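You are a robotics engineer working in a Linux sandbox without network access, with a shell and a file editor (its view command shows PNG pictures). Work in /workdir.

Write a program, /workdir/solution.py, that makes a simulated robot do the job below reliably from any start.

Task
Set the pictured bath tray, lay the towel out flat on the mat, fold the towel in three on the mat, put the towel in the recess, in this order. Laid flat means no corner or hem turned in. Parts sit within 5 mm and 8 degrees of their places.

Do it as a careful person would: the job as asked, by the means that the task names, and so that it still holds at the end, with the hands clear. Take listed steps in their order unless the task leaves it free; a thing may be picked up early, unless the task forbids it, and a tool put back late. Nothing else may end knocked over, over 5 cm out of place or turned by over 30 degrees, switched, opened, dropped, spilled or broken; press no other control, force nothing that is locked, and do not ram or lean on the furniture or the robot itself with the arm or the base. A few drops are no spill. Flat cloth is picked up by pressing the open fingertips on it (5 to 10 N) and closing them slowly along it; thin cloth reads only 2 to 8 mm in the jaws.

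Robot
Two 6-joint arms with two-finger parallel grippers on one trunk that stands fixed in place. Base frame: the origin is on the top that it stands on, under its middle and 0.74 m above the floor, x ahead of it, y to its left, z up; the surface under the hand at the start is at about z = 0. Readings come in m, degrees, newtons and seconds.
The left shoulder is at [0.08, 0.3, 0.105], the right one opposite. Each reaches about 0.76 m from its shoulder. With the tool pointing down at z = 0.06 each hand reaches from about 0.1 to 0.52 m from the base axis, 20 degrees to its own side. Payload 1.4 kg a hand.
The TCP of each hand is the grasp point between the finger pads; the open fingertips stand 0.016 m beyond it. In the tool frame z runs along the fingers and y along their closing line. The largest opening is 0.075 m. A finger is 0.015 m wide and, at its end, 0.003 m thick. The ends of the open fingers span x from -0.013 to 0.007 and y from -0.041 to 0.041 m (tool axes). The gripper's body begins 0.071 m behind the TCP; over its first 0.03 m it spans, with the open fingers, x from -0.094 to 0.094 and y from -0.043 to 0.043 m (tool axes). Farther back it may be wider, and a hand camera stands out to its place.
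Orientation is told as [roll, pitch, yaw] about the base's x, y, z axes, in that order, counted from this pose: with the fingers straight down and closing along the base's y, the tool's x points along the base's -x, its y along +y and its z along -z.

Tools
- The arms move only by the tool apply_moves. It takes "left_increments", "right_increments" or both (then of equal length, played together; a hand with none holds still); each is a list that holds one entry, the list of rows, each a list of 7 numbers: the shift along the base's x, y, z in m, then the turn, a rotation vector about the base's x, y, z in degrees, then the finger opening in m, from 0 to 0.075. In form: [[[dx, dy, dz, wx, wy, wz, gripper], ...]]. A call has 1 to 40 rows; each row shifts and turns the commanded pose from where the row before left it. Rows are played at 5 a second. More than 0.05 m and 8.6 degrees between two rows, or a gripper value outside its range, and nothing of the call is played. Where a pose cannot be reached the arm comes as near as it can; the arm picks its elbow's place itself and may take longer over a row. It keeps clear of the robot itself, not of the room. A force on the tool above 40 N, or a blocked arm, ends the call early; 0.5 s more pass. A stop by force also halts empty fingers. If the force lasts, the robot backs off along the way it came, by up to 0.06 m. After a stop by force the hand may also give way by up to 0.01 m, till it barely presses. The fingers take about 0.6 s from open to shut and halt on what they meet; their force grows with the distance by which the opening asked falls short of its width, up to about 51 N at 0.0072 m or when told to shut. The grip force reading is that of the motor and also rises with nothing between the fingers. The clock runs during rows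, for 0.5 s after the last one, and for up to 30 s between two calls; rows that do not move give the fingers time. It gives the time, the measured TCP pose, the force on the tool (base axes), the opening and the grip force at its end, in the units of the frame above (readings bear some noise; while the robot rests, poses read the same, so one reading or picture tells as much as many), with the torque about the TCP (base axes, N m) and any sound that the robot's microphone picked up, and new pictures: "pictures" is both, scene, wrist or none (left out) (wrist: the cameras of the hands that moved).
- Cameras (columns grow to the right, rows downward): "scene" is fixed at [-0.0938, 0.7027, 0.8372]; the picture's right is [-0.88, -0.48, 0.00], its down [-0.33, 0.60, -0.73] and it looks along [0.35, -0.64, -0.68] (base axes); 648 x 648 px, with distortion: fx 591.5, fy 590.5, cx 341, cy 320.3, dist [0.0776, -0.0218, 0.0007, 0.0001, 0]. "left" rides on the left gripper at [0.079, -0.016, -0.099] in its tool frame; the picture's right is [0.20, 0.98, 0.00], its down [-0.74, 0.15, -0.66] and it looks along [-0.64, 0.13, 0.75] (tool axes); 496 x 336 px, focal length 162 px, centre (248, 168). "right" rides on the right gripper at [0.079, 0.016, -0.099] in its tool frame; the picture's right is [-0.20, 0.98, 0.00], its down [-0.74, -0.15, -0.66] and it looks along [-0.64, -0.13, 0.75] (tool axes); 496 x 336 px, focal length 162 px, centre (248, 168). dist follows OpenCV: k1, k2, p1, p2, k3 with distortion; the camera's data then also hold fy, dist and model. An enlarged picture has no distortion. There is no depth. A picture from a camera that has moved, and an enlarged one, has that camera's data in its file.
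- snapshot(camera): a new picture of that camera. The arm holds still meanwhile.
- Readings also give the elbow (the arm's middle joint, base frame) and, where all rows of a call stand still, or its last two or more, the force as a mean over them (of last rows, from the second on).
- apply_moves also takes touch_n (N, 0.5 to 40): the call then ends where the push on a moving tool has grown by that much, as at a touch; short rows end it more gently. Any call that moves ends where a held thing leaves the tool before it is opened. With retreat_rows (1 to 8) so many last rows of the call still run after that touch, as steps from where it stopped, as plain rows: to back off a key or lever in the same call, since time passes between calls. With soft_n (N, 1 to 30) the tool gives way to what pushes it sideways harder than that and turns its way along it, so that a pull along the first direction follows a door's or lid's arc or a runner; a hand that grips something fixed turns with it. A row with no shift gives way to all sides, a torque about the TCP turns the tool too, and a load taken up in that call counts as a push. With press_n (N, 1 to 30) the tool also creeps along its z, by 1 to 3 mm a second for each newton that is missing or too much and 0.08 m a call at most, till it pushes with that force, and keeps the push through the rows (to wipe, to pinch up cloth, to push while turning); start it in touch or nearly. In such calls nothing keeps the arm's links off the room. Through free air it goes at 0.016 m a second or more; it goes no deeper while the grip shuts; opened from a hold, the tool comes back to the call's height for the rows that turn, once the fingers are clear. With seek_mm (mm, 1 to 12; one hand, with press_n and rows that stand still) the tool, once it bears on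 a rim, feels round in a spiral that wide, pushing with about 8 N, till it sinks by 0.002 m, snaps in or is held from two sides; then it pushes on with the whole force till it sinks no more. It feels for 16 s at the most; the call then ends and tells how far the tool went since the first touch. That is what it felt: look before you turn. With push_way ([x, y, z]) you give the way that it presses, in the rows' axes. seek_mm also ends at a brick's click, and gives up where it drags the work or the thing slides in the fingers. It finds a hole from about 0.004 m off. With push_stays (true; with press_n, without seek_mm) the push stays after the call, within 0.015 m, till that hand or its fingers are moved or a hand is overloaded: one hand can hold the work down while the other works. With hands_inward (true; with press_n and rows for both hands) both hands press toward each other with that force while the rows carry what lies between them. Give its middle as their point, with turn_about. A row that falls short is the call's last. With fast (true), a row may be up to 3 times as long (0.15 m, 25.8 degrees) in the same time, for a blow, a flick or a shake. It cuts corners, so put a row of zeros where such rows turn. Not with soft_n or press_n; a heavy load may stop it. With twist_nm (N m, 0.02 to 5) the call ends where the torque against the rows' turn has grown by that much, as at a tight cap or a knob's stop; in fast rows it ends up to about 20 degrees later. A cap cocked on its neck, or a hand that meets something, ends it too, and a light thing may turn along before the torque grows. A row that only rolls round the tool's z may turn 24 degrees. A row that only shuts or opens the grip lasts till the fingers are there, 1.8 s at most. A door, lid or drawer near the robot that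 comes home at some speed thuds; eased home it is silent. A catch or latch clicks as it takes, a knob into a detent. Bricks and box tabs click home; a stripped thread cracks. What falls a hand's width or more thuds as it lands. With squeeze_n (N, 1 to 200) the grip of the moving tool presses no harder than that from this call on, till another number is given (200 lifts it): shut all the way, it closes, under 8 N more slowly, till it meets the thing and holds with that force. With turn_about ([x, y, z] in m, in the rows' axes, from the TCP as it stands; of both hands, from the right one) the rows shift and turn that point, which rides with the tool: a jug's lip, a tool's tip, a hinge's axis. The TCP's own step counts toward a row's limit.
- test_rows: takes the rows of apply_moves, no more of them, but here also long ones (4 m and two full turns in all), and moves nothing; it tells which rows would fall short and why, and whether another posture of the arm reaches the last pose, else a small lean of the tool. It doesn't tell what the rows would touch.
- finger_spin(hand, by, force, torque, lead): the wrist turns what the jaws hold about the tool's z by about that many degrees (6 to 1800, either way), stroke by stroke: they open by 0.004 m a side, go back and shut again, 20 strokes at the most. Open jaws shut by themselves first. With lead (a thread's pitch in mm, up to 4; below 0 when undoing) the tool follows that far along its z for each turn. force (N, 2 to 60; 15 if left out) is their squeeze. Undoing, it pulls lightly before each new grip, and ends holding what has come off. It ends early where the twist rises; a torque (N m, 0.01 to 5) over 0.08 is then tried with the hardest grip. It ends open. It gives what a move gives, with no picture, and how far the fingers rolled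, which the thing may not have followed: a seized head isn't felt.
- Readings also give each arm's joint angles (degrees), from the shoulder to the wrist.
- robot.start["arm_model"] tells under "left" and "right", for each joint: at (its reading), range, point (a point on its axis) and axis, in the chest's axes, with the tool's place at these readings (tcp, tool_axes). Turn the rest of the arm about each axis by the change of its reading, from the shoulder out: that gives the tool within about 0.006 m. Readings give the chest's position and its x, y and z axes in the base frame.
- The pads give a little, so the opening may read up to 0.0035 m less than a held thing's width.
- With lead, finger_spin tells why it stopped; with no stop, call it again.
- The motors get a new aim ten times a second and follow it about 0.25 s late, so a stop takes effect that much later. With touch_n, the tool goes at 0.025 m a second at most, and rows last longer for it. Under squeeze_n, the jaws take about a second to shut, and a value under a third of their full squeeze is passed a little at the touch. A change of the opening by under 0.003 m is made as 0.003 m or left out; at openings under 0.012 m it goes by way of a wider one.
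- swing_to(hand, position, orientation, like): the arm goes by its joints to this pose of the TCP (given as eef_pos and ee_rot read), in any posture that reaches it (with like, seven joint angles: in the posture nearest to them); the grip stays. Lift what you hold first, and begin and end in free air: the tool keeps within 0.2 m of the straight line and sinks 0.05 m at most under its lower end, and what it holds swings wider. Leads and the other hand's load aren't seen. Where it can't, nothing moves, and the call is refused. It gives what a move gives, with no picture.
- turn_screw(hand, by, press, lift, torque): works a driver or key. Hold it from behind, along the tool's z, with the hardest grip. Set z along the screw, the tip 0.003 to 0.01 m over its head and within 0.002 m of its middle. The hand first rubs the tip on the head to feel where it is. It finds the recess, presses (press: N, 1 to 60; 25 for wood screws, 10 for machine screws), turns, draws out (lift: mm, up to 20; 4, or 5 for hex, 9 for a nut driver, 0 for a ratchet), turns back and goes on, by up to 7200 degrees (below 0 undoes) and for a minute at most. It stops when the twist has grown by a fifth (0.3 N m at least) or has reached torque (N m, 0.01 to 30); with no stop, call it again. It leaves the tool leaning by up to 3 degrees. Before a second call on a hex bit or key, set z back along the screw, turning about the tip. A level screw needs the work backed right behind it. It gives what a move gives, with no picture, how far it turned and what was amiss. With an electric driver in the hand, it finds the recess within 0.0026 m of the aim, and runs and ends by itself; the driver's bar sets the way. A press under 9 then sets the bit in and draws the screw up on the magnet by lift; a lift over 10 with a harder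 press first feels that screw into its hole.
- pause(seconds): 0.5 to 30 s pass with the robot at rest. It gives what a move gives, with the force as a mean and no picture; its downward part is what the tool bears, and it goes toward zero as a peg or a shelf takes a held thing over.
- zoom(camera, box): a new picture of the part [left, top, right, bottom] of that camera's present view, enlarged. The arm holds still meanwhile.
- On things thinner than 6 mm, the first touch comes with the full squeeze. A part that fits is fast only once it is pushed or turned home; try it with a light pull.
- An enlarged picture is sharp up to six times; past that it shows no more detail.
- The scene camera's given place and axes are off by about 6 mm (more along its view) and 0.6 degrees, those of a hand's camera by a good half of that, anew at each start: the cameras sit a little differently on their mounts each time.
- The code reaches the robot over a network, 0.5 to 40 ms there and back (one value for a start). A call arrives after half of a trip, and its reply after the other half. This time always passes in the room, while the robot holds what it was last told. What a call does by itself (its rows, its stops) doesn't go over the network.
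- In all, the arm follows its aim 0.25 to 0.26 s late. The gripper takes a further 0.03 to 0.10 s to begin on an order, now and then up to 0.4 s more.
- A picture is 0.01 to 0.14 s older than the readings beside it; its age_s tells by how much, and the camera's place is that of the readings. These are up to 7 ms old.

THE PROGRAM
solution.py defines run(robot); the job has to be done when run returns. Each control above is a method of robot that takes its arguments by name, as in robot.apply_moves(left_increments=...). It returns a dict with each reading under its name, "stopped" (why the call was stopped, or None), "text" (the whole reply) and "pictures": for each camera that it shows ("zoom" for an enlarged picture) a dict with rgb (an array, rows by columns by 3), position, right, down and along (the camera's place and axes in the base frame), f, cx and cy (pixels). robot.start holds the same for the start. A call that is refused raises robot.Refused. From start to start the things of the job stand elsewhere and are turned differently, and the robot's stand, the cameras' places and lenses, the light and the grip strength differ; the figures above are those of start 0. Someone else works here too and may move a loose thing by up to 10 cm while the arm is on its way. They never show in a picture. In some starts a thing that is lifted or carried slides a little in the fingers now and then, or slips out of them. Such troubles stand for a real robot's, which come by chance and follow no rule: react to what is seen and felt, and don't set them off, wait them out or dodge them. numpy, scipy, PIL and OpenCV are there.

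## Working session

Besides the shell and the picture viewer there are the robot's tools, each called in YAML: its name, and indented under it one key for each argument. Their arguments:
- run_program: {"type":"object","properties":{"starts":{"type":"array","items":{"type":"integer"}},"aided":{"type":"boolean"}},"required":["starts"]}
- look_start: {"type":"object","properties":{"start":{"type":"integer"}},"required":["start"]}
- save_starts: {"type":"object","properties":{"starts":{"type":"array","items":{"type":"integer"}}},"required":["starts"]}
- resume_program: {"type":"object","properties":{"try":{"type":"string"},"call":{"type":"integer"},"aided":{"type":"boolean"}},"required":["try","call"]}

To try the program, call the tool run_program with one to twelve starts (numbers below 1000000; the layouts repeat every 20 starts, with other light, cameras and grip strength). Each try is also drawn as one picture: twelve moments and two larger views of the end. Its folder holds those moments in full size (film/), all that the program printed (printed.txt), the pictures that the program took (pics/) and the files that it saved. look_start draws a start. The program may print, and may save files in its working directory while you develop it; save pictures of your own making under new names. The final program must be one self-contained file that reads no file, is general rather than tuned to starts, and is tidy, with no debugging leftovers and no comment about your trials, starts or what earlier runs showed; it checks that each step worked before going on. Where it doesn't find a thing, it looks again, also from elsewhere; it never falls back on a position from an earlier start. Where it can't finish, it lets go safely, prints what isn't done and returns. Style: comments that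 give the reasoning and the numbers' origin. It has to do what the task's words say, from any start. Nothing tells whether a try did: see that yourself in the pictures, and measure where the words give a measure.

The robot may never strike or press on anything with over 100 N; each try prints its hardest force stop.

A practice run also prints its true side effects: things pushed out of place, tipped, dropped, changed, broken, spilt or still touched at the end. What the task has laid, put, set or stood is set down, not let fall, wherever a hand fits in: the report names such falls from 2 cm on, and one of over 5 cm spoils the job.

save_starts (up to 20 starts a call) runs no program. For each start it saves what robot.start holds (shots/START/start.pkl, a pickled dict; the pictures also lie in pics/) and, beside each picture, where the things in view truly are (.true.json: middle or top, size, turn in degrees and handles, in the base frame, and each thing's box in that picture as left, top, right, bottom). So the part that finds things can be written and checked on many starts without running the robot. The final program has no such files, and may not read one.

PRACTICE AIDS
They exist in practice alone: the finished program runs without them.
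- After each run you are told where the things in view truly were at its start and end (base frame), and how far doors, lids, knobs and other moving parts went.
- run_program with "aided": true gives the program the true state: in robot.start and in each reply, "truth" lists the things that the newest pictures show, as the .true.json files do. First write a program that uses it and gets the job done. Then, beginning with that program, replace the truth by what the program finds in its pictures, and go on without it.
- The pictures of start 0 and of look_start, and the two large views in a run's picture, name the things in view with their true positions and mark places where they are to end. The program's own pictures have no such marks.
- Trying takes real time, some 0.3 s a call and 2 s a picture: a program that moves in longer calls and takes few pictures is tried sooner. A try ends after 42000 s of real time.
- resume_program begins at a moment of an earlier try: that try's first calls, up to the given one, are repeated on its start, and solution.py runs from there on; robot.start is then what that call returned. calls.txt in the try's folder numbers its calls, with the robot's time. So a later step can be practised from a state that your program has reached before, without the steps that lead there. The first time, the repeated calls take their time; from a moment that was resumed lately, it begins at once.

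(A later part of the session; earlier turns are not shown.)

```bash
cd /workdir; cat src/g_main.py dev/rec.py dev/e8.py dev/e7.py dev/build.py; cat dev/trace0.py
```

```text
# ---------------------------------------------------------------- the job

def attempt(step, *arguments, tries=1):
    """Run a step, again if it fails, and tell whether it was done. A useless picture can also break a fit."""
    for _ in range(tries):
        try:
            step(*arguments)
            return True
        except (Trouble, ValueError, cv2.error) as trouble:
            print(f"Trouble: {trouble}.")
            note('FAILED', traceback.format_exc() if not isinstance(trouble, Trouble) else trouble)
    return False


def calibrate_over(rig, arm, frame, x_range, y_range):
    """Calibrate an arm over a patch of tray or mat, with the other one out of the way."""
    rig.travel(rig.other(arm), np.radians(REST[rig.other(arm).name]))
    calibrate(rig, arm, apply(frame, table_grid(x_range, y_range, 0.09).reshape(-1, 3)))


def set_tray(setter):
    """Put the parts in, in the card's order, till a look over the tray shows them all in place."""
    for _ in range(3):
        attempt(setter.review)
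        missing = setter.missing()
        if not missing:
            return
        for thing in missing:
            if not attempt(setter.put, thing):
                setter.free_hand()


def run(robot):
    rig = Rig(robot)
    if not attempt(find_workplace, rig, tries=2):
        print("Not done: anything, as tray and mat were not found.")
        return
    setter, handler = TraySetter(rig), TowelHandler(rig)
    attempt(calibrate_over, rig, setter.arm, rig.survey.tray, (-0.14, 0.15), (-0.09, 0.1), tries=2)
    set_tray(setter)
    note('TRAY DONE', setter.placed)
    attempt(calibrate_over, rig, rig.other(setter.arm), rig.survey.mat, (-0.18, 0.19), (-0.25, 0), tries=2)
    towel_done = attempt(handler.work)
    handler.let_go()
    note('TOWEL DONE', towel_done)
    attempt(rig.travel, rig.left, np.radians(REST["left"]))
    set_tray(setter)  # the hands have passed close by the parts since
    for arm in rig.arms:
        attempt(rig.travel, arm, np.radians(REST[arm.name]))
    undone = [f"the {thing.name} is not in its place" for thing in setter.missing()]
    undone += [] if towel_done else ["the towel does not lie folded in the recess"]
    print("Not done: " + "; ".join(undone) + "." if undone else "The tray is set and the folded towel lies in its recess.")
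# ---------------- dev harness
import pickle,time,traceback
np.set_printoptions(precision=3,suppress=True,linewidth=170)
LOG=[];TRUTH={};NOTES=[];T0=time.time();CLOCK=[0.0]
class Rec:
    def __init__(s,r):
        s.r=r;s.start=r.start;s.Refused=r.Refused;s.n=0
        s.keep('start',{},r.start)
    def keep(s,name,kw,rep):
        for t in rep.get('truth') or []: TRUTH[t['name']]=dict(t,seen=len(LOG))
        CLOCK[0]=rep.get('time_s',CLOCK[0])
        d={k:v for k,v in rep.items() if k!='pictures'}
        d['pictures']={c:dict(p,rgb=cv2.imencode('.png',np.asarray(p['rgb'])[...,::-1])[1].tobytes()) for c,p in (rep.get('pictures') or {}).items()}
        LOG.append((name,kw,d,time.time()-T0))
    def __getattr__(s,name):
        def call(**kw):
            rep=getattr(s.r,name)(**kw);s.keep(name,kw,rep);return rep
        return call
def note(*a):
    line=f'[{len(LOG)-1} {CLOCK[0]:.0f}s] '+' '.join(str(x) for x in a);NOTES.append(line)
def save_log(extra=None):
    pickle.dump(dict(log=LOG,extra=extra),open('log.pkl','wb'));open('notes.txt','w').write('\n'.join(NOTES)+'\n')
def layout(robot):
    p=np.r_[robot.start['left_eef_pos'],robot.start['right_eef_pos'],robot.start['pictures']['scene']['position']]
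    return int(np.argmin(np.abs(np.array(KEYS)-p).sum(axis=1)))
NAMES={'mouthwash':'mouthwash bottle','lotion':'lotion bottle','bath oil':'bath oil bottle','tub':'cotton bud tub','lid':'tub lid','dish':'soap dish','soap':'soap bar'}
def to_survey(rig):
    rec=TRUTH['recess'];return rig.survey.tray@inverse(flat_pose(rec['top'][0],rec['top'][1],(rec['yaw']+90)*DEG)@pose([0,-RECESS_Y,0]))
def err(rig,thing,frame):
    t=TRUTH.get(NAMES[thing.name])
    if not t or 'recess' not in TRUTH: return '?'
    e=(apply(frame,thing.height/2*UP)-apply(to_survey(rig),t['centre']))*1000
    return f"err({e[0]:.0f},{e[1]:.0f},{e[2]:.0f}) tilt {math.acos(min(1,frame[2,2]))/DEG:.0f}/{t['tilt']}"+('' if thing.round else f" yaw {wrap(heading(frame[:3,0])-heading(to_survey(rig)[:3,0])-t['yaw']*DEG,math.pi)/DEG:.0f}")+(f" old{len(LOG)-1-t['seen']}" if len(LOG)-1-t['seen']>2 else '')
SPREAD=dict(rounds=10,area=.968,short=.018,slack=1.)
FOLD=dict(off=.008,less=.025,z=.013,tolerances=(.012,.016))
CARRY=dict(inset=.012,opening=.045,slope=12,z=.012)
def towel_truth(rig):
    t=TRUTH.get('towel')
    if not t or 'recess' not in TRUTH: return ''
    return f"| open {t['lies_open']} top {t['top_z']} "+' '.join('(%.0f,%.0f,%.0f)'%tuple(c*1000) for c in apply(to_survey(rig),t['own_corners']))
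def state(rig,t):
    r=LOG[-1][2]
    note(t,*[f"{a.name[0]}: tip{(tips_of(a.hand())*1000).round()} F{r.get(a.name+'_ft_force')} w{a.width}" for a in rig.arms if a.grip<.07 and a.grip!=AJAR])
def peek(rig,tag):
    p=rig.robot.start['pictures']['scene'];v=View(p,camera_pose(p));c=sum(tips_of(a.hand()) for a in rig.arms)/2;c[2]/=2
    u=v.project(c);h=min(324,max(54,.24*p['f']/v.depth(c)));u=np.clip(u,h,648-h)
    rig.robot.zoom(camera='scene',box=[int(u[0]-h),int(u[1]-h),int(u[0]+h),int(u[1]+h)]);note('PEEK',tag)
    if tag in('folded','opened','lifted'):
        a=rig.right;rig.look_closer(a,View(rig.robot.start['pictures'][a.name],a.camera()),tips_of(a.hand())+.06*BALL)
job=run
def run(robot):
    lay=layout(robot);robot=Rec(robot);note(lay)
    FOLD.update(off=[.004,.008,.012][lay%3])
    CARRY.update(slope=[12,20,0,12][lay%4])
    try: job(robot)
    except Exception: note(traceback.format_exc());print(traceback.format_exc()[-200:])
    print(round(CLOCK[0]))
    save_log()
def run(robot):
    lay=layout(robot);robot=Rec(robot);note(lay)
    FOLD.update(off=[.004,.008,.012][lay%3])
    CARRY.update(slope=[12,20,0,12][lay%4])
    try:
        rig=Rig(robot);find_workplace(rig)
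        calibrate_over(rig, rig.right, rig.survey.tray, (-0.14, 0.15), (-0.09, 0.1))
        calibrate_over(rig, rig.left, rig.survey.mat, (-0.18, 0.19), (-0.25, 0))
        TowelHandler(rig).work();print('done')
    except Exception: note(traceback.format_exc());print(traceback.format_exc()[-100:])
    print(round(CLOCK[0]))
    save_log()
import sys,glob,pickle,numpy as np
src=''.join(open(f).read() for f in sorted(glob.glob('/workdir/src/*.py'))).rstrip()+'\n'
if len(sys.argv)>1:
    K=[]
    for i in range(20):
        s=pickle.load(open(f'/workdir/shots/{i}/start.pkl','rb'));K.append(np.r_[s['left_eef_pos'],s['right_eef_pos'],s['pictures']['scene']['position']].round(3).tolist())
    src+=f'KEYS={K}\n'+open('/workdir/dev/rec.py').read()+''.join(open(f).read() for f in sys.argv[1:])
open('/workdir/solution.py','w').write(src);compile(src,'s','exec');print(len(src.split('\n')),'lines')
from lib import *
from scipy.optimize import differential_evolution
PAR=dict(g0=.015,sig=1.0,wide=4,blur=1.5,pop=40,it=40,strategy='randtobest1bin',prior=.002)
def crease_map(view):
    logs=cv2.GaussianBlur(np.log(view.rgb.astype(np.float32)+12),(0,0),PAR['sig'])
    down,right=np.gradient(logs,axis=(0,1))
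    z=np.stack([(right*right-down*down).mean(axis=2),2*(right*down).mean(axis=2)],axis=-1)
    z=z/(np.linalg.norm(z,axis=2,keepdims=True)+PAR['g0']**2)
    z=cv2.GaussianBlur(z,(0,0),PAR['blur'])-PAR.get('sub',.7)*cv2.GaussianBlur(z,(0,0),PAR['wide'])
    return z*(view.hidden<.1)[...,None]
def creases(rings):
    rows=[]
    for x,y,c,z,outs,w in rings:
        pts=along_outline(ring(x/1000,y/1000,c/1000,z/1000,48),.004)[0]
        t=np.roll(pts,-1,axis=0)-np.roll(pts,1,axis=0);t/=np.linalg.norm(t,axis=1,keepdims=True)
        rows.append(np.hstack([pts,t,outs[0]*np.cross(t,UP)+outs[1]*UP,0*t[:,:1]+PAR.get(w,1)]))
    return np.vstack(rows)
RINGS={'dish':[(35.7,24.7,7.3,17.4,(0,1),''),(31.5,21.45,2,18,(0,1),''),(29.8,19.75,.5,16,(-1,1),''),(29.8,19.75,.5,11.3,(-1,-.15),'floor'),(36,25,7.5,0,(1,0),'foot')],
       'lid':[(20.3,20.3,20.3,17.6,(0,1),''),(20.4,20.4,20.4,0,(1,0),'foot')],
       'soap':[(26.8,17,4.5,20.1,(0,1),''),(27,17,5,.6,(1,0),'foot')]}
def trace(th,frame,view,sigma,axes=None,C=None):
    axes=np.eye(3) if axes is None else axes
    C=creases(RINGS[th.name]) if C is None else C
    mid=apply(frame,th.height/2*UP);P=apply(frame,C[:,:3])-mid;T=C[:,3:6]@frame[:3,:3].T;N=C[:,6:9]@frame[:3,:3].T
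    n=outward(view,P+mid,T);ang=np.column_stack([n[:,0]**2-n[:,1]**2,2*n[:,0]*n[:,1]])*C[:,9:];Z=crease_map(view)
    def cost(x):
        x=x.reshape(6,-1);steps=(x.T*sigma);turns=Rotation.from_rotvec(steps[:,3:]@axes.T).as_matrix().transpose(0,2,1)
        pts=P@turns+(mid+steps[:,:3]@axes.T)[:,None]
        facing=np.sum((N@turns)*(view.eye-pts),axis=2)>0
        ev=np.sum(view.sample(view.project(pts),Z)*ang,axis=2)
        return PAR['prior']*np.sum(x*x,axis=0)-(ev*facing).mean(axis=1)
    r=differential_evolution(cost,[(-3,3)]*6,strategy=PAR['strategy'],maxiter=PAR['it'],popsize=PAR['pop'],recombination=.9,seed=0,polish=False,vectorized=True,updating='deferred',tol=0,init=np.random.default_rng(0).normal(size=(6*PAR['pop'],6)))
    s=r.x*sigma
    return nudged(frame@pose(th.height/2*UP),np.r_[axes@s[:3],axes@s[3:]])@pose(-th.height/2*UP),-r.fun
def cases(name):
    L=dishes(name) if name!='lid' else closes(['lid']);th={t.name:t for t in tray_parts()}[name];rng=np.random.default_rng(1);last=None
    for i,d in enumerate(L):
        t=d['truth'][name];f=true_frame(d,th)
        if last is not None and t==last: continue
        last=t
        held=abs(d['width']-2*th.half[1])<.004 and norm(tips_of(d['hand'])-apply(f,th.height/2*UP))<.03
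        if d['width']<.01: continue
        if held: axes=d['hand'][:3,:3][:,[0,2,1]];sigma=np.array([.003,.003,.0015,1.5*DEG,1.5*DEG,(12 if name=='lid' else 6)*DEG]);kind='held'
        elif t['centre'][2]<.012: axes=np.eye(3);sigma=np.array([.004,.004,.001,.003,.003,5*DEG]);kind='table'
        else: axes=np.eye(3);sigma=np.array([.003,.003,.002,(10 if name=='lid' else 4)*DEG,(10 if name=='lid' else 4)*DEG,3*DEG]);kind='set'
        s=np.clip(rng.normal(size=6),-2,2)*sigma*.7
        f0=nudged(f@pose(th.height/2*UP),np.r_[axes@s[:3],axes@s[3:]])@pose(-th.height/2*UP)
        yield i,d,th,f,f0,sigma,axes,kind
def report(name,fn,show=0,step=1):
    R=[];ims=[];t0=time.time()
    for i,d,th,f,f0,sigma,axes,kind in list(cases(name))[::step]:
        v=cview(d);g,sc=fn(th,f0,v,sigma,axes,kind)
        e=(apply(g,th.height/2*UP)-apply(f,th.height/2*UP))*1000;dt=math.acos(min(1,g[2,2]))/DEG-d['truth'][name]['tilt']
        R.append((i,['held','table','set'].index(kind),*e,dt,sc,d['fitted']))
        if show and (norm(e)>show or abs(dt)>1.5*show):
            im=(255*(v.rgb[...,::-1]/255)**.7).astype(np.uint8).copy()
            for u in v.project(apply(g,creases(RINGS[name])[:,:3])): cv2.circle(im,(int(u[0]),int(u[1])),1,(0,0,255),-1)
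            ims.append(label(im,f"{i} s{d['run'][9:]}:{d['k']} {kind} e{e.round()} dt{dt:.0f} t{d['truth'][name]['tilt']} sc{sc:.2f} {d['fitted']}"))
    R=np.array(R)
    for k,kind in enumerate(['held','table','set']):
        r=R[(R[:,1]==k)&(R[:,7]>0)]
        if len(r): print(kind,len(r),'med',np.median(r[:,2:6],axis=0).round(1),'p90',np.percentile(abs(r[:,2:6]),90,axis=0).round(1),'bad',int(((np.linalg.norm(r[:,2:5],axis=1)>3.5)|(abs(r[:,5])>4)).sum()),'score',np.percentile(r[:,6],[0,10,50]).round(2))
    print('time',(time.time()-t0)/len(R))
    if ims: tile(ims[:16],4)
    return R
if __name__=='__main__':
    print('old');report('dish',lambda th,f,v,s,a,k:th.fit(f,[v],s,a),0,2)
    print('new');report('dish',lambda th,f,v,s,a,k:trace(th,f,v,s,a),3.5)
```

```bash
cd /workdir; cat src/f_towel.py | head -340
```

```text
# ---------------------------------------------------------------- seeing the towel

TOWEL = 0.295  # its side, as measured on the mat
CLOTH = 0.004  # its thickness

# A corner of the outline: its place, its number along the outline, its angle, the ways of
# the two edges that leave it, and how likely it is a corner of the towel itself.
Corner = collections.namedtuple("Corner", "place index angle edges trust")


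class Outline:
    """The towel's outline at height z, from pictures taken from above."""

    CELL, STEP = 0.001, 0.002  # the sizes of the map's cells and of the steps along the outline

    def __init__(self, looks, mat, z):
        """`looks` are pairs of a whole picture and an enlargement of it."""
        self.z, grid = z, table_grid((0.0, 0.8), (-0.4, 0.85), self.CELL) + z * UP
        on_strip = apply(inverse(mat), grid)[..., 0] < -MAT_HALF - 0.005
        blue = np.full(grid.shape[:2], np.nan)
        for views in looks:
            seen = np.full(grid.shape[:2], np.nan)
            for view in views:
                pixels = view.project(grid)
                shown = view.shows(pixels)
                towel, light = (view.sample(pixels, view.looks(look)) for look in (like_towel, lightness))
                # The strip that the robot stands on is as blue as the towel, but darker by a third or more.
                sure = light[shown & ~on_strip & (towel > 0.5)]
                towel *= ~on_strip | (light > (np.median(sure) if len(sure) else 0.0) - 0.22)
                seen = np.where(shown, towel, seen)
            blue = np.fmin(blue, seen)  # what stands up spreads in each picture, but to different sides
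        mask = cv2.morphologyEx((blue > 0.5).astype(np.uint8), cv2.MORPH_OPEN, np.ones((3, 3)))
        mask = cv2.morphologyEx(mask, cv2.MORPH_CLOSE, np.ones((5, 5)))
        patches = cv2.connectedComponents(mask)[1]
        largest = np.bincount(patches[~on_strip & (mask > 0)], minlength=1).argmax()
        contours, _ = cv2.findContours(mask * (patches == largest), cv2.RETR_EXTERNAL, cv2.CHAIN_APPROX_NONE)
        contour = max(contours, key=cv2.contourArea, default=np.zeros((1, 1, 2), np.int32))
        self.area = cv2.contourArea(contour) * self.CELL ** 2
        self.found = self.area > 0.003
        if self.found:
            columns, rows = contour[:, 0].T
            unseen = cv2.dilate(np.isnan(blue).astype(np.uint8), np.ones((7, 7)))
            self.cut = grid[rows, columns][unseen[rows, columns] > 0] * [1, 1, 0]  # where only the sight of it ends
            self.whole = len(self.cut) < 10
            points = ndimage.gaussian_filter1d(grid[rows, columns] * [1, 1, 0], 1.5, axis=0, mode="wrap")
            anticlockwise = np.cross(points, np.roll(points, -1, axis=0))[:, 2].sum() > 0
            self.points = along_outline(points if anticlockwise else points[::-1], self.STEP)[0]
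            moments = cv2.moments(contour)
            self.middle = grid[round(moments["m01"] / moments["m00"]), round(moments["m10"] / moments["m00"])] * [1, 1, 0]
            self.fit_box(heading(mat[:3, 0]))

    def fit_box(self, yaw):
        """The smallest rectangle round it, with its x axis nearest to this heading."""
        turn = wrap(cv2.minAreaRect((1000 * self.points[:, :2]).astype(np.float32))[2] * DEG - yaw, 90 * DEG)
        local = self.points @ rot((yaw + turn) * UP)
        low, high = local.min(axis=0), local.max(axis=0)
        self.box = flat_pose(0, 0, yaw + turn) @ pose((low + high) / 2)
        self.size = (high - low)[:2]
        self.fill = self.area / self.size.prod()
        self.quad = {signs: self.square_corner(signs) for signs in itertools.product((-1, 1), repeat=2)}
        self.blunt = cdist(list(self.quad.values()), self.points).min(axis=1).max()  # a corner turned in shows here
        self.shortest = min(norm(self.quad[x, y] - self.quad[-y, x]) for x, y in self.quad)  # and a wrinkled hem here

    def square_corner(self, signs):
        """Where the two edges meet that run toward a corner of the box, each fitted from 1.5 to 6 cm off."""
        local = apply(inverse(self.box), self.points)[:, :2] * signs
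        tip = local[local.sum(axis=1).argmax()]
        lines = []
        for axis in (0, 1):
            back, aside = (tip - local)[:, 1 - axis], abs(tip - local)[:, axis]
            edge = local[(back > 0.015) & (back < 0.06) & (aside < 0.012 + 0.5 * back)]
            lines.append(np.polyfit(edge[:, 1 - axis], edge[:, axis], 1) if len(edge) > 5 else (0, tip[axis]))
        (a, b), (c, d) = lines
        return apply(self.box, [*(np.linalg.solve([[1, -a], [-c, 1]], [b, d]) * signs), 0])

    def stretch(self, first, count):
        """So many steps of the outline from a point on; backward if negative."""
        return self.points[(first + np.sign(count) * np.arange(abs(count) + 1)) % len(self.points)]

    def corners(self):
        """Where the outline turns outward by more than 50 degrees within 2 cm."""
        back, ahead = (np.roll(self.points, k, axis=0) - self.points for k in (10, -10))
        angles = (np.arctan2(back[:, 1], back[:, 0]) - np.arctan2(ahead[:, 1], ahead[:, 0])) % (2 * math.pi)
        corners = []
        for k in np.flatnonzero((angles == ndimage.minimum_filter1d(angles, 21, mode="wrap")) & (angles < 130 * DEG)):
            sides = [self.stretch(k, count) for count in (25, -25)]
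            edges = [unit(side[17] - side[3]) for side in sides]
            angle = math.acos(edges[0] @ edges[1])
            # A real corner is square with straight hems where it lies flat, and pointed where it curls.
            square = math.exp(-((angle / DEG - 87) / 16) ** 2 - (max(map(bow, sides)) / 0.005) ** 2)
            trust = max(square, np.interp(angle / DEG, (60, 95, 125), (0.65, 0.45, 0.15)))
            seen = cdist([self.points[k]], self.cut).min(initial=1) > 0.006
            corners.append(Corner(self.points[k], k, angle, edges, trust if seen else 0.1))
        return corners

    def hem(self, one, other):
        """The shorter stretch of outline between two corners."""
        return self.stretch(one.index, round(wrap(other.index - one.index, len(self.points))))

    def hem_corner(self, signs):
        """A corner of a towel that lies about square."""
        place = self.quad[signs]
        edges = [unit(self.quad[other] - place) for other in ((-signs[0], signs[1]), (signs[0], -signs[1]))]
        return Corner(place, None, 90 * DEG, edges, 1.0)

    def agrees(self, view):
        """Whether a picture shows the towel's edge about where the outline has it; deep shade hides much of it."""
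        inward = np.cross(UP, np.gradient(self.points, axis=0)) / self.STEP
        inner, outer = (view.project(self.points + side * 0.01 * inward + self.z * UP) for side in (1, -1))
        shown = view.shows(inner) & view.shows(outer) & (view.depth(self.points) > 0.05)
        inside, outside = (view.sample(pixels, view.looks(like_towel))[shown] > 0.5 for pixels in (inner, outer))
        return shown.sum() < 60 or np.mean(inside & ~outside) > 0.25


def bow(points):
    """How far a line of points strays from the straight line between its ends."""
    return abs(np.cross(unit(points[-1] - points[0]), points - points[0])[:, 2]).max()


# ---------------------------------------------------------------- pinching the towel

PINCH = 0.034  # the opening from which the fingers gather a ridge of cloth
RIDGE = 0.006  # what that ridge then reads
DOWN = [0, 0, -1]
# Out of the cameras' way, with the hands above all that stands on the table (degrees).
REST = {"left": (-35, -15, 90, 80, 90, 0), "right": (0, -15, 90, 80, 90, 0)}

# A way to pinch: its cost, the spot between the fingertips, the heading of the closing line,
# the opening, and how steeply the closing line rises along its heading.
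Pinch = collections.namedtuple("Pinch", "cost spot closing opening slope", defaults=[0.0])


def corner_pinches(corner, toward, opening):
    """Ways to pinch a corner, the hem toward this place being the one that is to be held.

    Flat cloth buckles best when the fingers close along a hem; a curled point is gripped across."""
    hem, side = sorted(corner.edges, key=lambda edge: -edge @ (toward - corner.place))
    if corner.angle < 68 * DEG:
        middle = unit(hem + side)
        spot = corner.place + np.clip(0.012 / math.tan(corner.angle / 2), 0.022, 0.036) * opening / PINCH * middle
        return [Pinch(0.0, spot, heading(middle) + 90 * DEG, opening), Pinch(0.9, spot, heading(middle), opening)]
    return [Pinch(cost, corner.place + (opening / 2 + 0.005) * along + 0.015 * other, heading(along), opening)
            for cost, along, other in ((0.0, hem, side), (0.5, side, hem))]


def yaw_of(tool):
    """The yaw of a tool whose closing line is about level."""
    return heading(tool[:3, 1]) - 90 * DEG


def upright(tool, z, shift=0.0):
    """The tool with its fingers straight down, and their tips shifted and at this height."""
    return tips_at((tips_of(tool) + shift) * [1, 1, 0] + z * UP, tool_axes(yaw_of(tool)))


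class ClothHands:
    """Both hands' ways of looking at cloth, pinching it, carrying it and letting it go.

    A plan is {arm: (pose, pinch)}. A stage is {arm: pose}, and stages are passed in their order."""

    def __init__(self, rig):
        self.rig, self.mat = rig, rig.survey.mat
        self.arms = self.left, self.right = rig.arms
        self.sides = {self.left: 1, self.right: -1}
        self.expected = apply(self.mat, [0, 2 * MAT_HALF, 0])  # where to look first: beside the mat
        self.misses, self.doubted = 0, False
        self.last, self.failed = [], []  # the poses of the last pinch, and of those that led to trouble

    @property
    def opening(self):
        """After a miss, every other pinch gathers more cloth."""
        return PINCH if self.misses % 2 == 0 else 0.048

    def rest(self, arm):
        return np.radians(REST[arm.name])

    def floor(self, place):
        """The height of what the cloth lies on at a place."""
        local = apply(inverse(self.rig.survey.tray), place)[:2]
        if (abs(local - [0, RECESS_Y]) < RECESS_HALF - 0.012).all():
            return RECESS_FLOOR
        return TRAY_TOP if (abs(local) < TRAY_HALF + 0.012).all() else 0.0

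    def look(self, z=CLOTH):
        """The towel's outline. It looks again from other sides while a part is hidden, and elsewhere if it sees none."""
        rig, arm = self.rig, self.left
        places = [apply(self.mat, place) for place in ([0, 0, 0], [0, 0.45, 0], [0, -0.25, 0], [-0.15, 0.2, 0], [0.1, 0.6, 0])]
        covers = [apply(rig.survey.tray, CARD), *(thing.corners() for thing in rig.room.things.values())]
        if abs(self.right.q - self.rest(self.right)).max() > 3 * DEG:
            rig.travel(self.right, self.rest(self.right))
        looks = []
        for _ in range(10):
            rim = rectangle((0, 0), (0.17, 0.17), 0.0, 0.085, 0.0)[:, :3]
            view = rig.look_at(arm, self.expected + rim, 0.42, 85 * DEG, [view for view, _ in looks])
            looks.append([each.without(covers) for each in (view, rig.look_closer(arm, view, self.expected + 1.15 * rim))])
            outline = Outline(looks, rig.survey.mat, z)
            if outline.found:
                self.expected = outline.middle
                if outline.whole or len(looks) == 3:
                    note('TOWEL', view.fitted, len(looks), outline.whole, round(outline.area / TOWEL ** 2, 3), 'size', outline.size, 'fill', round(outline.fill, 3), 'blunt', round(outline.blunt, 4), 'short', round(outline.shortest, 3), 'at', outline.box[:2, 3], round(heading(outline.box[:3, 0]) / DEG), towel_truth(rig))
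                    return outline
            elif places:
                self.expected, looks = places.pop(0), []
        raise Trouble("the towel was not found")

    # -- planning

    def pinch_poses(self, arm, pinches):
        """(cost, pose, pinch) for the ways in which an arm can do these pinches, the cheapest first.

        Both fingertips must bear on the table, so the hand leans only about its closing line."""
        options = []
        for pinch, side, off in itertools.product(pinches, (-90, 90), (0, -12, 12, -24, 24)):
            for tilt in sorted(range(-44, 45, 4), key=abs):
                axes = tool_axes(pinch.closing + (side + off) * DEG, tilt * DEG)
                axes = rot(pinch.slope * level(pinch.closing - 90 * DEG)) @ axes
                tool = pose(pinch.spot + self.floor(pinch.spot) * UP - axes @ bearing_edge(tilt * DEG), axes)
                low, high = (arm.solve(shifted(tool, z * UP), 5 * DEG) for z in (-0.01, 0.03))
                if low is not None and high is not None and min(arm.own_gap(low), arm.own_gap(high)) > 0.003:
                    if self.rig.gap(arm, high, pinch.opening, beside=self.rest(self.rig.other(arm))) > 0.003:
                        repeats = sum(norm((tool - old)[:3] * [1, 1, 1, 10]) < 0.4 for old in self.failed)
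                        cost = pinch.cost + abs(off) / 30 + (tilt / 35) ** 2 + strain(arm, low) / 2 + repeats
                        options.append((cost, tool, pinch))
                    break
        return sorted(options, key=lambda option: option[0])

    def clear(self, stages):
        """Whether the arms reach all these stages, and keep clear of the room and of each other there."""
        for stage in stages:
            postures = {arm: leaning(arm, tool) for arm, tool in stage.items()}
            if any(q is None for q in postures.values()):
                return False
            for arm, q in postures.items():
                other = self.rig.other(arm)
                near = ("table", "tray") if self.floor(tips_of(stage[arm])) else ("table",)
                if self.rig.gap(arm, q, PINCH, beside=postures.get(other, self.rest(other)), near=near) < 0:
                    return False
        return True

    def plan(self, pinches, judge):
        """The cheapest way for the hands to do one of their pinches {arm: pinches} and go on from there.

        judge(tools) gives the cost of going on, and its stages. Returns cost and plan, or infinity and None."""
        ranked = []
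        for options in itertools.product(*(self.pinch_poses(arm, pinches[arm])[:12] for arm in pinches)):
            tools = {arm: option[1] for arm, option in zip(pinches, options)}
            cost, later = judge(tools)
            hovers = {arm: shifted(tool, 0.1 * UP) for arm, tool in tools.items()}
            ranked.append((cost + sum(option[0] for option in options), options, [tools, hovers, *later[::-1]]))
        for cost, options, stages in sorted(ranked, key=lambda entry: entry[0])[:40]:
            if self.clear(stages):
                return cost, {arm: option[1:] for arm, option in zip(pinches, options)}
        return math.inf, None

    # -- doing

    @staticmethod
    def giving_way(tools, gathered):
        """How far each of two hands has to shift as it closes, so that its inner finger stays put."""
        middle = np.mean([tips_of(tool) for tool in tools.values()], axis=0)
        return {arm: gathered[arm] / 2 * (unit(middle - tips_of(tool)) @ tool[:3, 1]) * tool[:3, 1]
                for arm, tool in tools.items()}

    def stroke(self, shifts, widths, **options):
        """Work the fingers through these openings {arm: five of them} while the hands shift."""
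        paths = {arm: [straight(arm, shifted(arm.hand(), shift))(share) for share in np.linspace(0.2, 1, 5)]
                 for arm, shift in shifts.items()}
        self.rig.move({arm: [q for q in path if q is not None] for arm, path in paths.items()}, widths, **options)

    def pinch(self, plan, outline):
        """Pinch up the cloth as planned. Returns the hands' poses."""
        rig, tools = self.rig, {arm: tool for arm, (tool, _) in plan.items()}
        self.last = list(tools.values())
        note('pinch', {a.name: (p.spot[:2], round(yaw_of(T) / DEG), round(math.acos(-T[2, 2]) / DEG), p.cost, p.opening) for a, (T, p) in plan.items()})
        rig.travel_together({arm: leaning(arm, shifted(tools[arm], 0.1 * UP)) if arm in plan else self.rest(arm)
                             for arm in self.arms})
        rig.set_grip({arm: pinch.opening for arm, (_, pinch) in plan.items()})
        # A fresh overview has just confirmed a towel that was doubted, so it is not doubted twice running.
        self.doubted = not any([outline.agrees(rig.look(arm)) for arm in plan]) and not self.doubted
        if self.doubted:
            self.last = []
            raise Trouble("the towel is no longer where it was")
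        rig.sweep({arm: [shifted(tool, 0.03 * UP)] for arm, tool in tools.items()})
        low = {arm: shifted(tool, (outline.z + 0.007) * UP) for arm, tool in tools.items()}
        rig.slide(low)
        rig.settle(low, 0.002)
        rig.move({arm: [] for arm in plan}, rest=9, press_n=7, push_way=DOWN)
        state(rig, 'pressed')
        self.stroke(self.giving_way(tools, {arm: pinch.opening - RIDGE for arm, (_, pinch) in plan.items()}),
                    {arm: np.linspace(0.8, 0, 5) * pinch.opening for arm, (_, pinch) in plan.items()},
                    squeeze_n=200, press_n=7, push_way=DOWN)
        state(rig, 'shut')
        self.check_hold(plan)
        return {arm: tips_at(tips_of(arm.hand()), tool[:3, :3]) for arm, tool in tools.items()}

    def check_hold(self, arms):
        if min(arm.width for arm in arms) < 0.0015:
            self.misses += 1
            raise Trouble("the fingers have no hold on the towel")

    def haul(self, stages, step=0.025):
        """Pass the stages with the cloth in the fingers."""
        self.rig.sweep({arm: [stage[arm] for stage in stages] for arm in stages[0]}, step)
        self.check_hold(stages[0])

    def release(self, plan, stage, smooth=False):
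        """Let go at this stage, giving the cloth back the room that the pinch took, and rise.

        To smooth it, the fingers bear on it lightly as they open, which undoes the pinch's ridge."""
        rig, press = self.rig, {"press_n": 4, "push_way": DOWN} if smooth else {}
        rig.settle({arm: arm.hand(leaning(arm, tool)) for arm, tool in stage.items()}, 0.002)
        if smooth:
            rig.move({arm: [] for arm in plan}, rest=4, **press)
        state(rig, 'down')
        widths = {arm: np.linspace(RIDGE, pinch.opening + 0.005 * smooth, 6)[1:] for arm, (_, pinch) in plan.items()}
        self.stroke(self.giving_way({arm: arm.hand() for arm in plan}, {arm: RIDGE - widths[arm][-1] for arm in plan}),
                    widths, **press)
        state(rig, 'released')
        self.rise(plan)

    def rise(self, arms):
        self.rig.sweep({arm: [shifted(arm.hand(), (z - tips_of(arm.hand())[2]) * UP) for z in (0.06, 0.12)] for arm in arms})

    def recover(self, trouble):
        print(f"Trying again: {trouble}.")
        note('TROUBLE', trouble)
        self.failed, self.last = self.failed[-6:] + self.last, []
        self.let_go()

    def let_go(self):
        """Put down whatever cloth is still held, open the fingers and raise the hands."""
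        holding = [arm for arm in self.arms if arm.grip < RIDGE and arm.width > 0.0015]
        for arms in (holding, holding[:1], holding[1:]):  # together if that can be done
            lows = {arm: self.floor(tips_of(arm.hand())) + 0.015 for arm in arms}
            lows = {arm: [upright(arm.hand(), z)] for arm, z in lows.items() if tips_of(arm.hand())[2] > z + 0.012}
            if lows:
                with excused():
                    self.rig.sweep(lows, 0.025)
```

```bash
cd /workdir; cat src/f_towel.py | tail -n +341
```

```text
        for arm in self.arms:
            if tips_of(arm.hand())[2] < 0.11 or arm in holding:
                with excused():
                    self.rig.set_grip({arm: max(arm.grip, PINCH)}, rest=1)
                    self.rise([arm])


# ---------------------------------------------------------------- spreading, folding and carrying

class TowelHandler(ClothHands):
    """Spreads the towel, folds it and carries it to the recess, judging each step by its outline."""

    def __init__(self, rig):
        super().__init__(rig)
        # Some of the room that the mat leaves round the towel is used to bring it where both arms reach
        # best; there is little to spare between the card at the far side and the left arm's foot.
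        self.target = self.mat @ pose(np.clip(apply(inverse(self.mat), [0.352, 0.06, 0]), [-0.01, -0.02, 0], [0.004, 0.01, 0]))

    def drag(self, outline, routes):
        """Pull the towel by a corner along the first possible route (places on the mat), so that it unrolls."""
        for route in routes:
            stops = apply(self.mat, [[x, y, 0.04] for x, y in route])
            way, options = unit((stops[-1] - outline.middle) * [1, 1, 0]), []

            def stages(tools, stops=stops):
                (arm, tool), = tools.items()
                keys = [upright(tool, self.floor(tips_of(tool)) + 0.04)]
                for stop in stops:
                    bearing = arm.bearing(stop)
                    keys.append(tips_at(stop, tool_axes(bearing + np.clip(wrap(yaw_of(tool) - bearing), -1.3, 1.3))))
                return [{arm: key} for key in (*keys, upright(keys[-1], 0.008))]

            for corner, arm in itertools.product(outline.corners(), self.arms):
                lead = unit(corner.place - outline.middle) @ way
                options.append((2.5 * (1 - corner.trust) + 3 * (1 - lead) + (arm is self.right), corner, arm))
            best = (math.inf, None)
            for cost, corner, arm in sorted(options, key=lambda option: option[0]):
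                if cost < best[0] and self.sides[arm] * apply(inverse(self.mat), corner.place)[1] > -0.2:
                    extra, plan = self.plan({arm: corner_pinches(corner, outline.middle, self.opening)},
                                            lambda tools: (0, stages(tools)))
                    best = min(best, (cost + extra, plan), key=lambda entry: entry[0])
            if best[1]:
                keys = stages(self.pinch(best[1], outline))
                self.haul(keys[:1])
                self.haul(keys[1:])
                self.release(best[1], keys[-1], smooth=True)
                self.expected = stops[-1] * [1, 1, 0] - 0.17 * way
                return
        raise Trouble("no corner of the towel is in reach")

    def lay_stages(self, tools, side, span, insets, reach=TOWEL / 2):
        """From the pinch up to the hang (three stages) and on to a hem that lies `reach` beyond the
        target's middle on this side (1: far). Insets tell how far inside its corner each hand holds.

        The hands sink on an arc within the cloth's length, and tow it only at the end, which draws it smooth."""
        across = tips_of(tools[self.left]) - tips_of(tools[self.right])
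        turn = wrap(heading(self.target[:3, 1]) - heading(across))
        # A short span leaves it open on which side the rest hangs, so it keeps away from the tray.
        middle = (insets[self.right][1] - insets[self.left][1]) / 2 + max((TOWEL - span) / 2 - 0.04, 0)
        # The towel must hang clear of the card at the far side; the arms' feet bound the near side.
        start = 0.14 if side < 0 else max(-0.175, 0.195 - self.target[0, 3])
        keys, twist = {}, 0.0
        for arm in self.arms:
            yaw = np.clip(wrap(yaw_of(tools[arm]) + turn), *sorted(self.sides[arm] * np.radians([-100, 50])))
            twist += abs(wrap(yaw_of(tools[arm]) + turn - yaw))
            end = side * (reach - insets[arm][0])
            profile = [(0.6 * start, 0.34), (start, 0.3)]
            profile += [(start + (end - start) * (share + 0.1 * math.sin(math.pi * share)), 0.29 - 0.275 * share)
                        for share in np.linspace(0.15, 1, 6)]
            keys[arm] = [upright(tools[arm], 0.05)] + [
                tips_at(apply(self.target, [x, middle + self.sides[arm] * span / 2, z]), tool_axes(yaw))
                for x, z in (*profile, (end, 0.007))]
        centre = sum(tips_of(key) for arm in self.arms for key in keys[arm][:2]) / 4
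        for arm in self.arms:  # halfway up, the hem has made half of its turn
            place = centre + self.sides[arm] * span / 2 * level(heading(across) + turn / 2)
            keys[arm].insert(1, tips_at(place, between(*keys[arm][:2], 0.5)[:3, :3]))
        return [dict(zip(self.arms, poses)) for poses in zip(*keys.values())], twist

    def plan_lay(self, outline, trailing):
        """The best pair of corners by which to hang the towel up and lay it out, or None.

        `trailing` is the side on which the last lay has left the hem that hung freely."""
        corners, pairs = outline.corners(), []
        for one, other in itertools.permutations(corners, 2):
            across, hem = one.place - other.place, outline.hem(one, other)
            if not 0.13 < norm(across) < TOWEL + 0.03 or across @ self.target[:3, 1] < -0.2 * norm(across):
                continue
            # Neighbouring corners are a hem's length apart along the outline, and no other lies between.
            worth = one.trust * other.trust * np.interp(norm(across), (0.13, 0.29), (0.35, 1))
            worth *= np.interp(len(hem) * outline.STEP, (0.2, 0.285, 0.34, 0.5), (0.5, 1, 1, 0.35))
            for corner in corners:
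                if cdist([corner.place], hem[5:-5]).min() == 0:
                    worth *= 1 - 0.7 * corner.trust
            taut = bow(hem) < 0.012 and norm(across) > TOWEL - 0.015
            side = 1 if np.cross(across, outline.middle - one.place)[2] > 0 else -1
            cost = -2 * math.log(worth) - taut - 1.5 * (side == trailing)
            pairs.append((cost, one, other, side, taut))
        best = (math.inf, None)
        for cost, one, other, side, taut in sorted(pairs, key=lambda pair: pair[0])[:8]:
            def judge(tools, side=side):
                span = norm(tips_of(tools[self.left]) - tips_of(tools[self.right])) - 0.02
                stages, twist = self.lay_stages(tools, side, span, dict.fromkeys(self.arms, (0.015, 0)))
                return 1.5 * twist, stages

            if cost < best[0]:
                extra, plan = self.plan({self.left: corner_pinches(one, other.place, self.opening),
                                         self.right: corner_pinches(other, one.place, self.opening)}, judge)
                note('  pair', one.place[:2], round(one.angle / DEG), round(one.trust, 2), other.place[:2], round(other.angle / DEG), round(other.trust, 2), side, taut, round(cost, 1), round(extra, 1))
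                if cost + 0.6 * extra < best[0]:
                    best = (cost + 0.6 * extra, (plan, {self.left: one.place, self.right: other.place}, side, taut))
        return best[1]

    def lay(self, outline, plan, corners, side, taut):
        """Hang the towel up by two corners, so that its folds fall out, and lay it out on the mat."""
        along, insets = unit(corners[self.left] - corners[self.right]), {}
        for arm, (tool, pinch) in plan.items():  # the cloth leaves the pinch at the inner finger
            ways = np.array([side * np.cross(UP, along), -self.sides[arm] * along])
            inset = ways @ (pinch.spot - corners[arm]) + (pinch.opening - RIDGE) / 2 * abs(ways @ tool[:3, 1])
            insets[arm] = np.clip(inset, 0.01, 0.045)
        tools = self.pinch(plan, outline)
        span = norm(tips_of(tools[self.left]) - tips_of(tools[self.right]))
        stages, _ = self.lay_stages(tools, side, span, insets)
        self.haul(stages[:1])
        self.haul(stages[1:3], 0.03)
        state(self.rig, 'up')
        if not taut:  # the left hand pulls lightly till the hem between the hands is straight
            self.rig.move({self.left: []}, rest=20, press_n=2.5, push_way=self.target[:3, 1].tolist())
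            state(self.rig, 'taut')
            self.check_hold(plan)
            span = norm(tips_of(self.left.hand()) - tips_of(self.right.hand())) - 0.004
        for reach in TOWEL / 2 + np.array([0.024, 0.012, 0.0]):  # the farther it is towed, the smoother it lies
            stages, _ = self.lay_stages(tools, side, span, insets, reach)
            if self.clear(stages[-2:]):
                break
        note('span', round(span, 3), taut, side, reach)
        peek(self.rig, 'hang')
        self.haul(stages[3:])
        self.release(plan, stages[-1], smooth=True)
        self.expected = self.target[:3, 3]

    def tow(self, outline):
        """Draw a nearly flat towel smooth and onto the target, by the hem that has more room before it."""
        side = -1 if apply(inverse(self.target), outline.middle)[0] > 0 else 1
        corners = {arm: outline.hem_corner((side, self.sides[arm])) for arm in self.arms}
        way, hem = side * outline.box[:3, 0], (corners[self.left].place + corners[self.right].place) / 2
        # The pleats take up what the towel's length falls short; 12 mm more set the far hem moving.
        run = max(TOWEL - outline.size[0] + 0.012, TOWEL / 2 - (hem - self.target[:3, 3]) @ way)
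        slack = np.clip(TOWEL - 0.006 - norm(corners[self.left].place - corners[self.right].place), 0, 0.03)

        def stages(tools):
            return [{arm: upright(tool, z, share * (run * way + self.sides[arm] * SPREAD['slack'] * slack / 2 * outline.box[:3, 1]))
                     for arm, tool in tools.items()} for share, z in ((0, 0.02), (0.7, 0.025), (1, 0.015), (1, 0.007))]

        _, plan = self.plan({arm: corner_pinches(corner, hem, self.opening) for arm, corner in corners.items()},
                            lambda tools: (0, stages(tools)))
        if plan is None:
            raise Trouble("the hem to be towed is out of reach")
        note('tow', side, round(run, 3), round(slack, 3))
        keys = stages(self.pinch(plan, outline))
        self.haul(keys, 0.012)
        self.release(plan, keys[-1], smooth=True)

    def lies_square(self, outline):
        """Whether the outline is about the whole square, with every corner out, in line with the mat."""
        aside = abs(apply(inverse(self.rig.survey.mat), outline.points)[:, 1]).max()
        askew = abs(wrap(heading(outline.box[:3, 0]) - heading(self.mat[:3, 0])))
        return outline.area > 0.84 * TOWEL ** 2 and outline.blunt < 0.008 and aside < MAT_HALF and askew < 12 * DEG

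    def is_flat(self, outline):
        """Whether the towel lies wholly on the mat, with nothing turned in and no more than a ripple.

        The least that stays turned in is about 15 mm: that takes 5 % off the area, or 10 mm off a corner."""
        on_mat = inside_rectangle(outline.points, self.rig.survey.places[3:], np.full(2, MAT_HALF)).min() > 0
        smooth = outline.area > SPREAD['area'] * TOWEL ** 2 and outline.shortest > TOWEL - SPREAD['short'] and outline.blunt < 0.006
        return self.lies_square(outline) and on_mat and smooth

    def spread(self):
        """Work the towel till it lies flat on the mat, with both hems in reach. Returns its outline."""
        trailing, tows, areas = -1, 0, []
        for rounds_left in range(SPREAD['rounds'], -1, -1):
            outline = self.look()
            if self.is_flat(outline) and all(self.plan_fold(outline, side, 0.16)[0] for side in (1, -1)):
                return outline
            if rounds_left == 0:
                raise Trouble("the towel could not be laid out flat")
            aside = apply(inverse(self.target), outline.middle)[1]
            away = norm(outline.middle - self.target[:3, 3]) > 0.17
            stuck = len(areas) >= 3 and outline.area < 1.03 * max(areas[-3:-1]) and outline.area < 0.85 * TOWEL ** 2
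            try:
                if self.lies_square(outline) and tows < 2:
                    tows += 1
                    self.tow(outline)
                elif not away and not stuck and (lay := self.plan_lay(outline, trailing)):
                    tows, areas = 0, [*areas, outline.area]
                    self.lay(outline, *lay)
                    trailing = -lay[2]
                else:
                    # Coming along the mat's diagonal, the towel trails with its sides along the mat's.
                    s, trailing, areas = np.sign(aside), 0, []
                    onto = [[(-0.06, 0.06 * s), (0.115, -0.135 * s)], [(0, -0.12 * s)], [(0, -0.04 * s)]]
                    self.drag(outline, onto if away else [[(-0.03, 0.42)], [(0.08, 0.25)]])
            except Trouble as trouble:
                self.recover(trouble)

    # -- folding and carrying

    def plan_fold(self, outline, side, run):
        """A plan to take the far (1) or near (-1) hem over the towel by this much, and its stages.

        The fingers close across the hem, the outer one starting just off it: that stands the hem up
        between them, whereas a ridge along it would fall back as a pleat."""
        way = -side * outline.box[:3, 0]
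        corners = {arm: outline.quad[side, self.sides[arm]] for arm in self.arms}
        hem = sum(corners.values()) / 2

        def stages(tools):
            return [{arm: upright(tool, z, (share * run - (tips_of(tool) - corners[arm]) @ way) * way) for arm, tool in tools.items()}
                    for share, z in ((0.2, 0.04), (0.42, 0.07), (0.65, 0.07), (0.87, 0.05), (1, outline.z + FOLD['z']))]

        pinches = {arm: [Pinch(cost, corner + inset * unit(hem - corner) + (self.opening / 2 - FOLD['off']) * way, heading(way), self.opening)
                         for cost, inset in ((0.0, 0.021), (0.7, 0.038))] for arm, corner in corners.items()}
        return self.plan(pinches, lambda tools: (0, stages(tools)))[1], stages

    def fold(self, outline, tolerance):
        """Fold the far third in and the near third over it. Returns the outline.

        Each fold is left 3 to 6 mm wide of a third, as it has to go round the layers inside it."""
        for side, width, layers in ((1, 0.2, 2), (-1, 0.104, 3)):
            before = outline.size[0]
            for _ in range(4):
                # The fingers hold about 25 mm of cloth, which falls out ahead; the bend uses up some more.
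                run = 2 * (outline.size[0] - width) - FOLD['less'] - 0.004 * (layers - 1)
                try:
                    plan, stages = self.plan_fold(outline, side, run)
                    if plan is None:
                        raise Trouble("the hem to be folded is out of reach")
                    note('fold', side, round(run, 3))
                    keys = stages(self.pinch(plan, outline))
                    self.haul(keys, 0.02)
                    peek(self.rig, 'folded')
                    self.release(plan, keys[-1])
                except Trouble as trouble:
                    self.recover(trouble)
                outline = self.look(layers * CLOTH)
                if abs(outline.size[0] - before) > 0.012 or outline.fill < 0.93:  # else it is untouched
                    break
            if not self.is_strip(outline, width, tolerance):
                raise Trouble("a fold did not come out straight")
        return outline

    @staticmethod
    def is_strip(outline, width, tolerance):
        """Whether the outline is a neat rectangle of the towel's length and of this width."""
        length = outline.size.max()
        return (abs(length - TOWEL - 0.004) < 1.5 * tolerance and abs(outline.area / TOWEL - width + 0.003) < tolerance
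                and outline.size.min() < width + 1.5 * tolerance)

    def carry(self, outline):
        """Take the folded towel by both ends and lay it lengthwise into the recess."""
        rig, best = self.rig, (math.inf, None, None)
        lengthwise = 0 if outline.size[1] > outline.size[0] else 90
        for spin, turn in itertools.product((lengthwise, lengthwise + 180), (90, -90)):
            box, goal = outline.box @ flat_pose(0, 0, spin * DEG), rig.survey.tray @ flat_pose(0, RECESS_Y, turn * DEG)
            if box[1, 1] < -0.5 or box[:3, 1] @ goal[:3, 1] < -0.5:  # the arms would cross
                continue
            # The outer finger starts off the end and lower than the inner one, to gather all the layers.
            pinches = {arm: [Pinch(0.0, apply(box, [0, self.sides[arm] * (outline.size.max() / 2 - CARRY['inset']), 0]),
                                   heading(-self.sides[arm] * box[:3, 1]), CARRY['opening'], CARRY['slope'] * DEG)] for arm in self.arms}

            def stages(tools, box=box, goal=goal):
                heights = [(0, 0.05), *((share, 0.085) for share in np.linspace(0.1, 1, 6)), (1, 0.05), (1, RECESS_FLOOR + CARRY['z'])]
                return [{arm: between(box, goal, share) @ inverse(box) @ upright(tool, z) for arm, tool in tools.items()}
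                        for share, z in heights]

            cost, plan = self.plan(pinches, lambda tools: (0, stages(tools)))
            if plan:  # hands that need not lean at the end lay it down the best
                ends = stages({arm: tool for arm, (tool, _) in plan.items()})[-1]
                cost += sum((1 + arm.hand(leaning(arm, end))[2, 2]) * 8 for arm, end in ends.items())
                note('  carry', turn, round(cost, 1))
                best = min(best, (cost, plan, stages), key=lambda entry: entry[0])
        _, plan, stages = best
        if plan is None:
            raise Trouble("the folded towel is out of reach")
        keys = stages(self.pinch(plan, outline))
        self.haul(keys[:1], 0.015)
        peek(rig, 'lifted')
        self.haul(keys[1:-1])
        for arm in plan:
            rig.look(arm)  # the tray's edges correct the arm's model for this posture
        self.haul(keys[-1:], 0.012)
        self.release(plan, keys[-1])
        self.expected = apply(rig.survey.tray, [0, RECESS_Y, 0])

    def in_recess(self, outline):
        local = apply(inverse(self.rig.survey.tray), outline.points)[:, :2]
        return (abs(local - [0, RECESS_Y]) < RECESS_HALF + 0.001).all()

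    def stow(self, outline, tolerance):
        """Carry the folded towel till it lies in the recess, and still lies folded there."""
        for _ in range(4):
            try:
                self.carry(outline)
            except Trouble as trouble:
                self.recover(trouble)
            outline = self.look(self.floor(self.expected) + 3 * CLOTH)
            if not self.is_strip(outline, 0.106, tolerance + 0.004):
                raise Trouble("the folds have come apart")
            if self.in_recess(outline):
                return
        raise Trouble("the towel does not go into the recess")

    def work(self):
        """All three steps; where one comes out badly, the towel is spread out anew, and judged a little less strictly."""
        for tolerance in FOLD['tolerances']:
            outline = self.spread()
            note('FLAT')
            try:
                outline = self.fold(outline, tolerance)
                note('FOLDED')
                return self.stow(outline, tolerance)
            except Trouble as trouble:
                self.recover(trouble)
        raise Trouble("the towel could not be folded and put into the recess")
```

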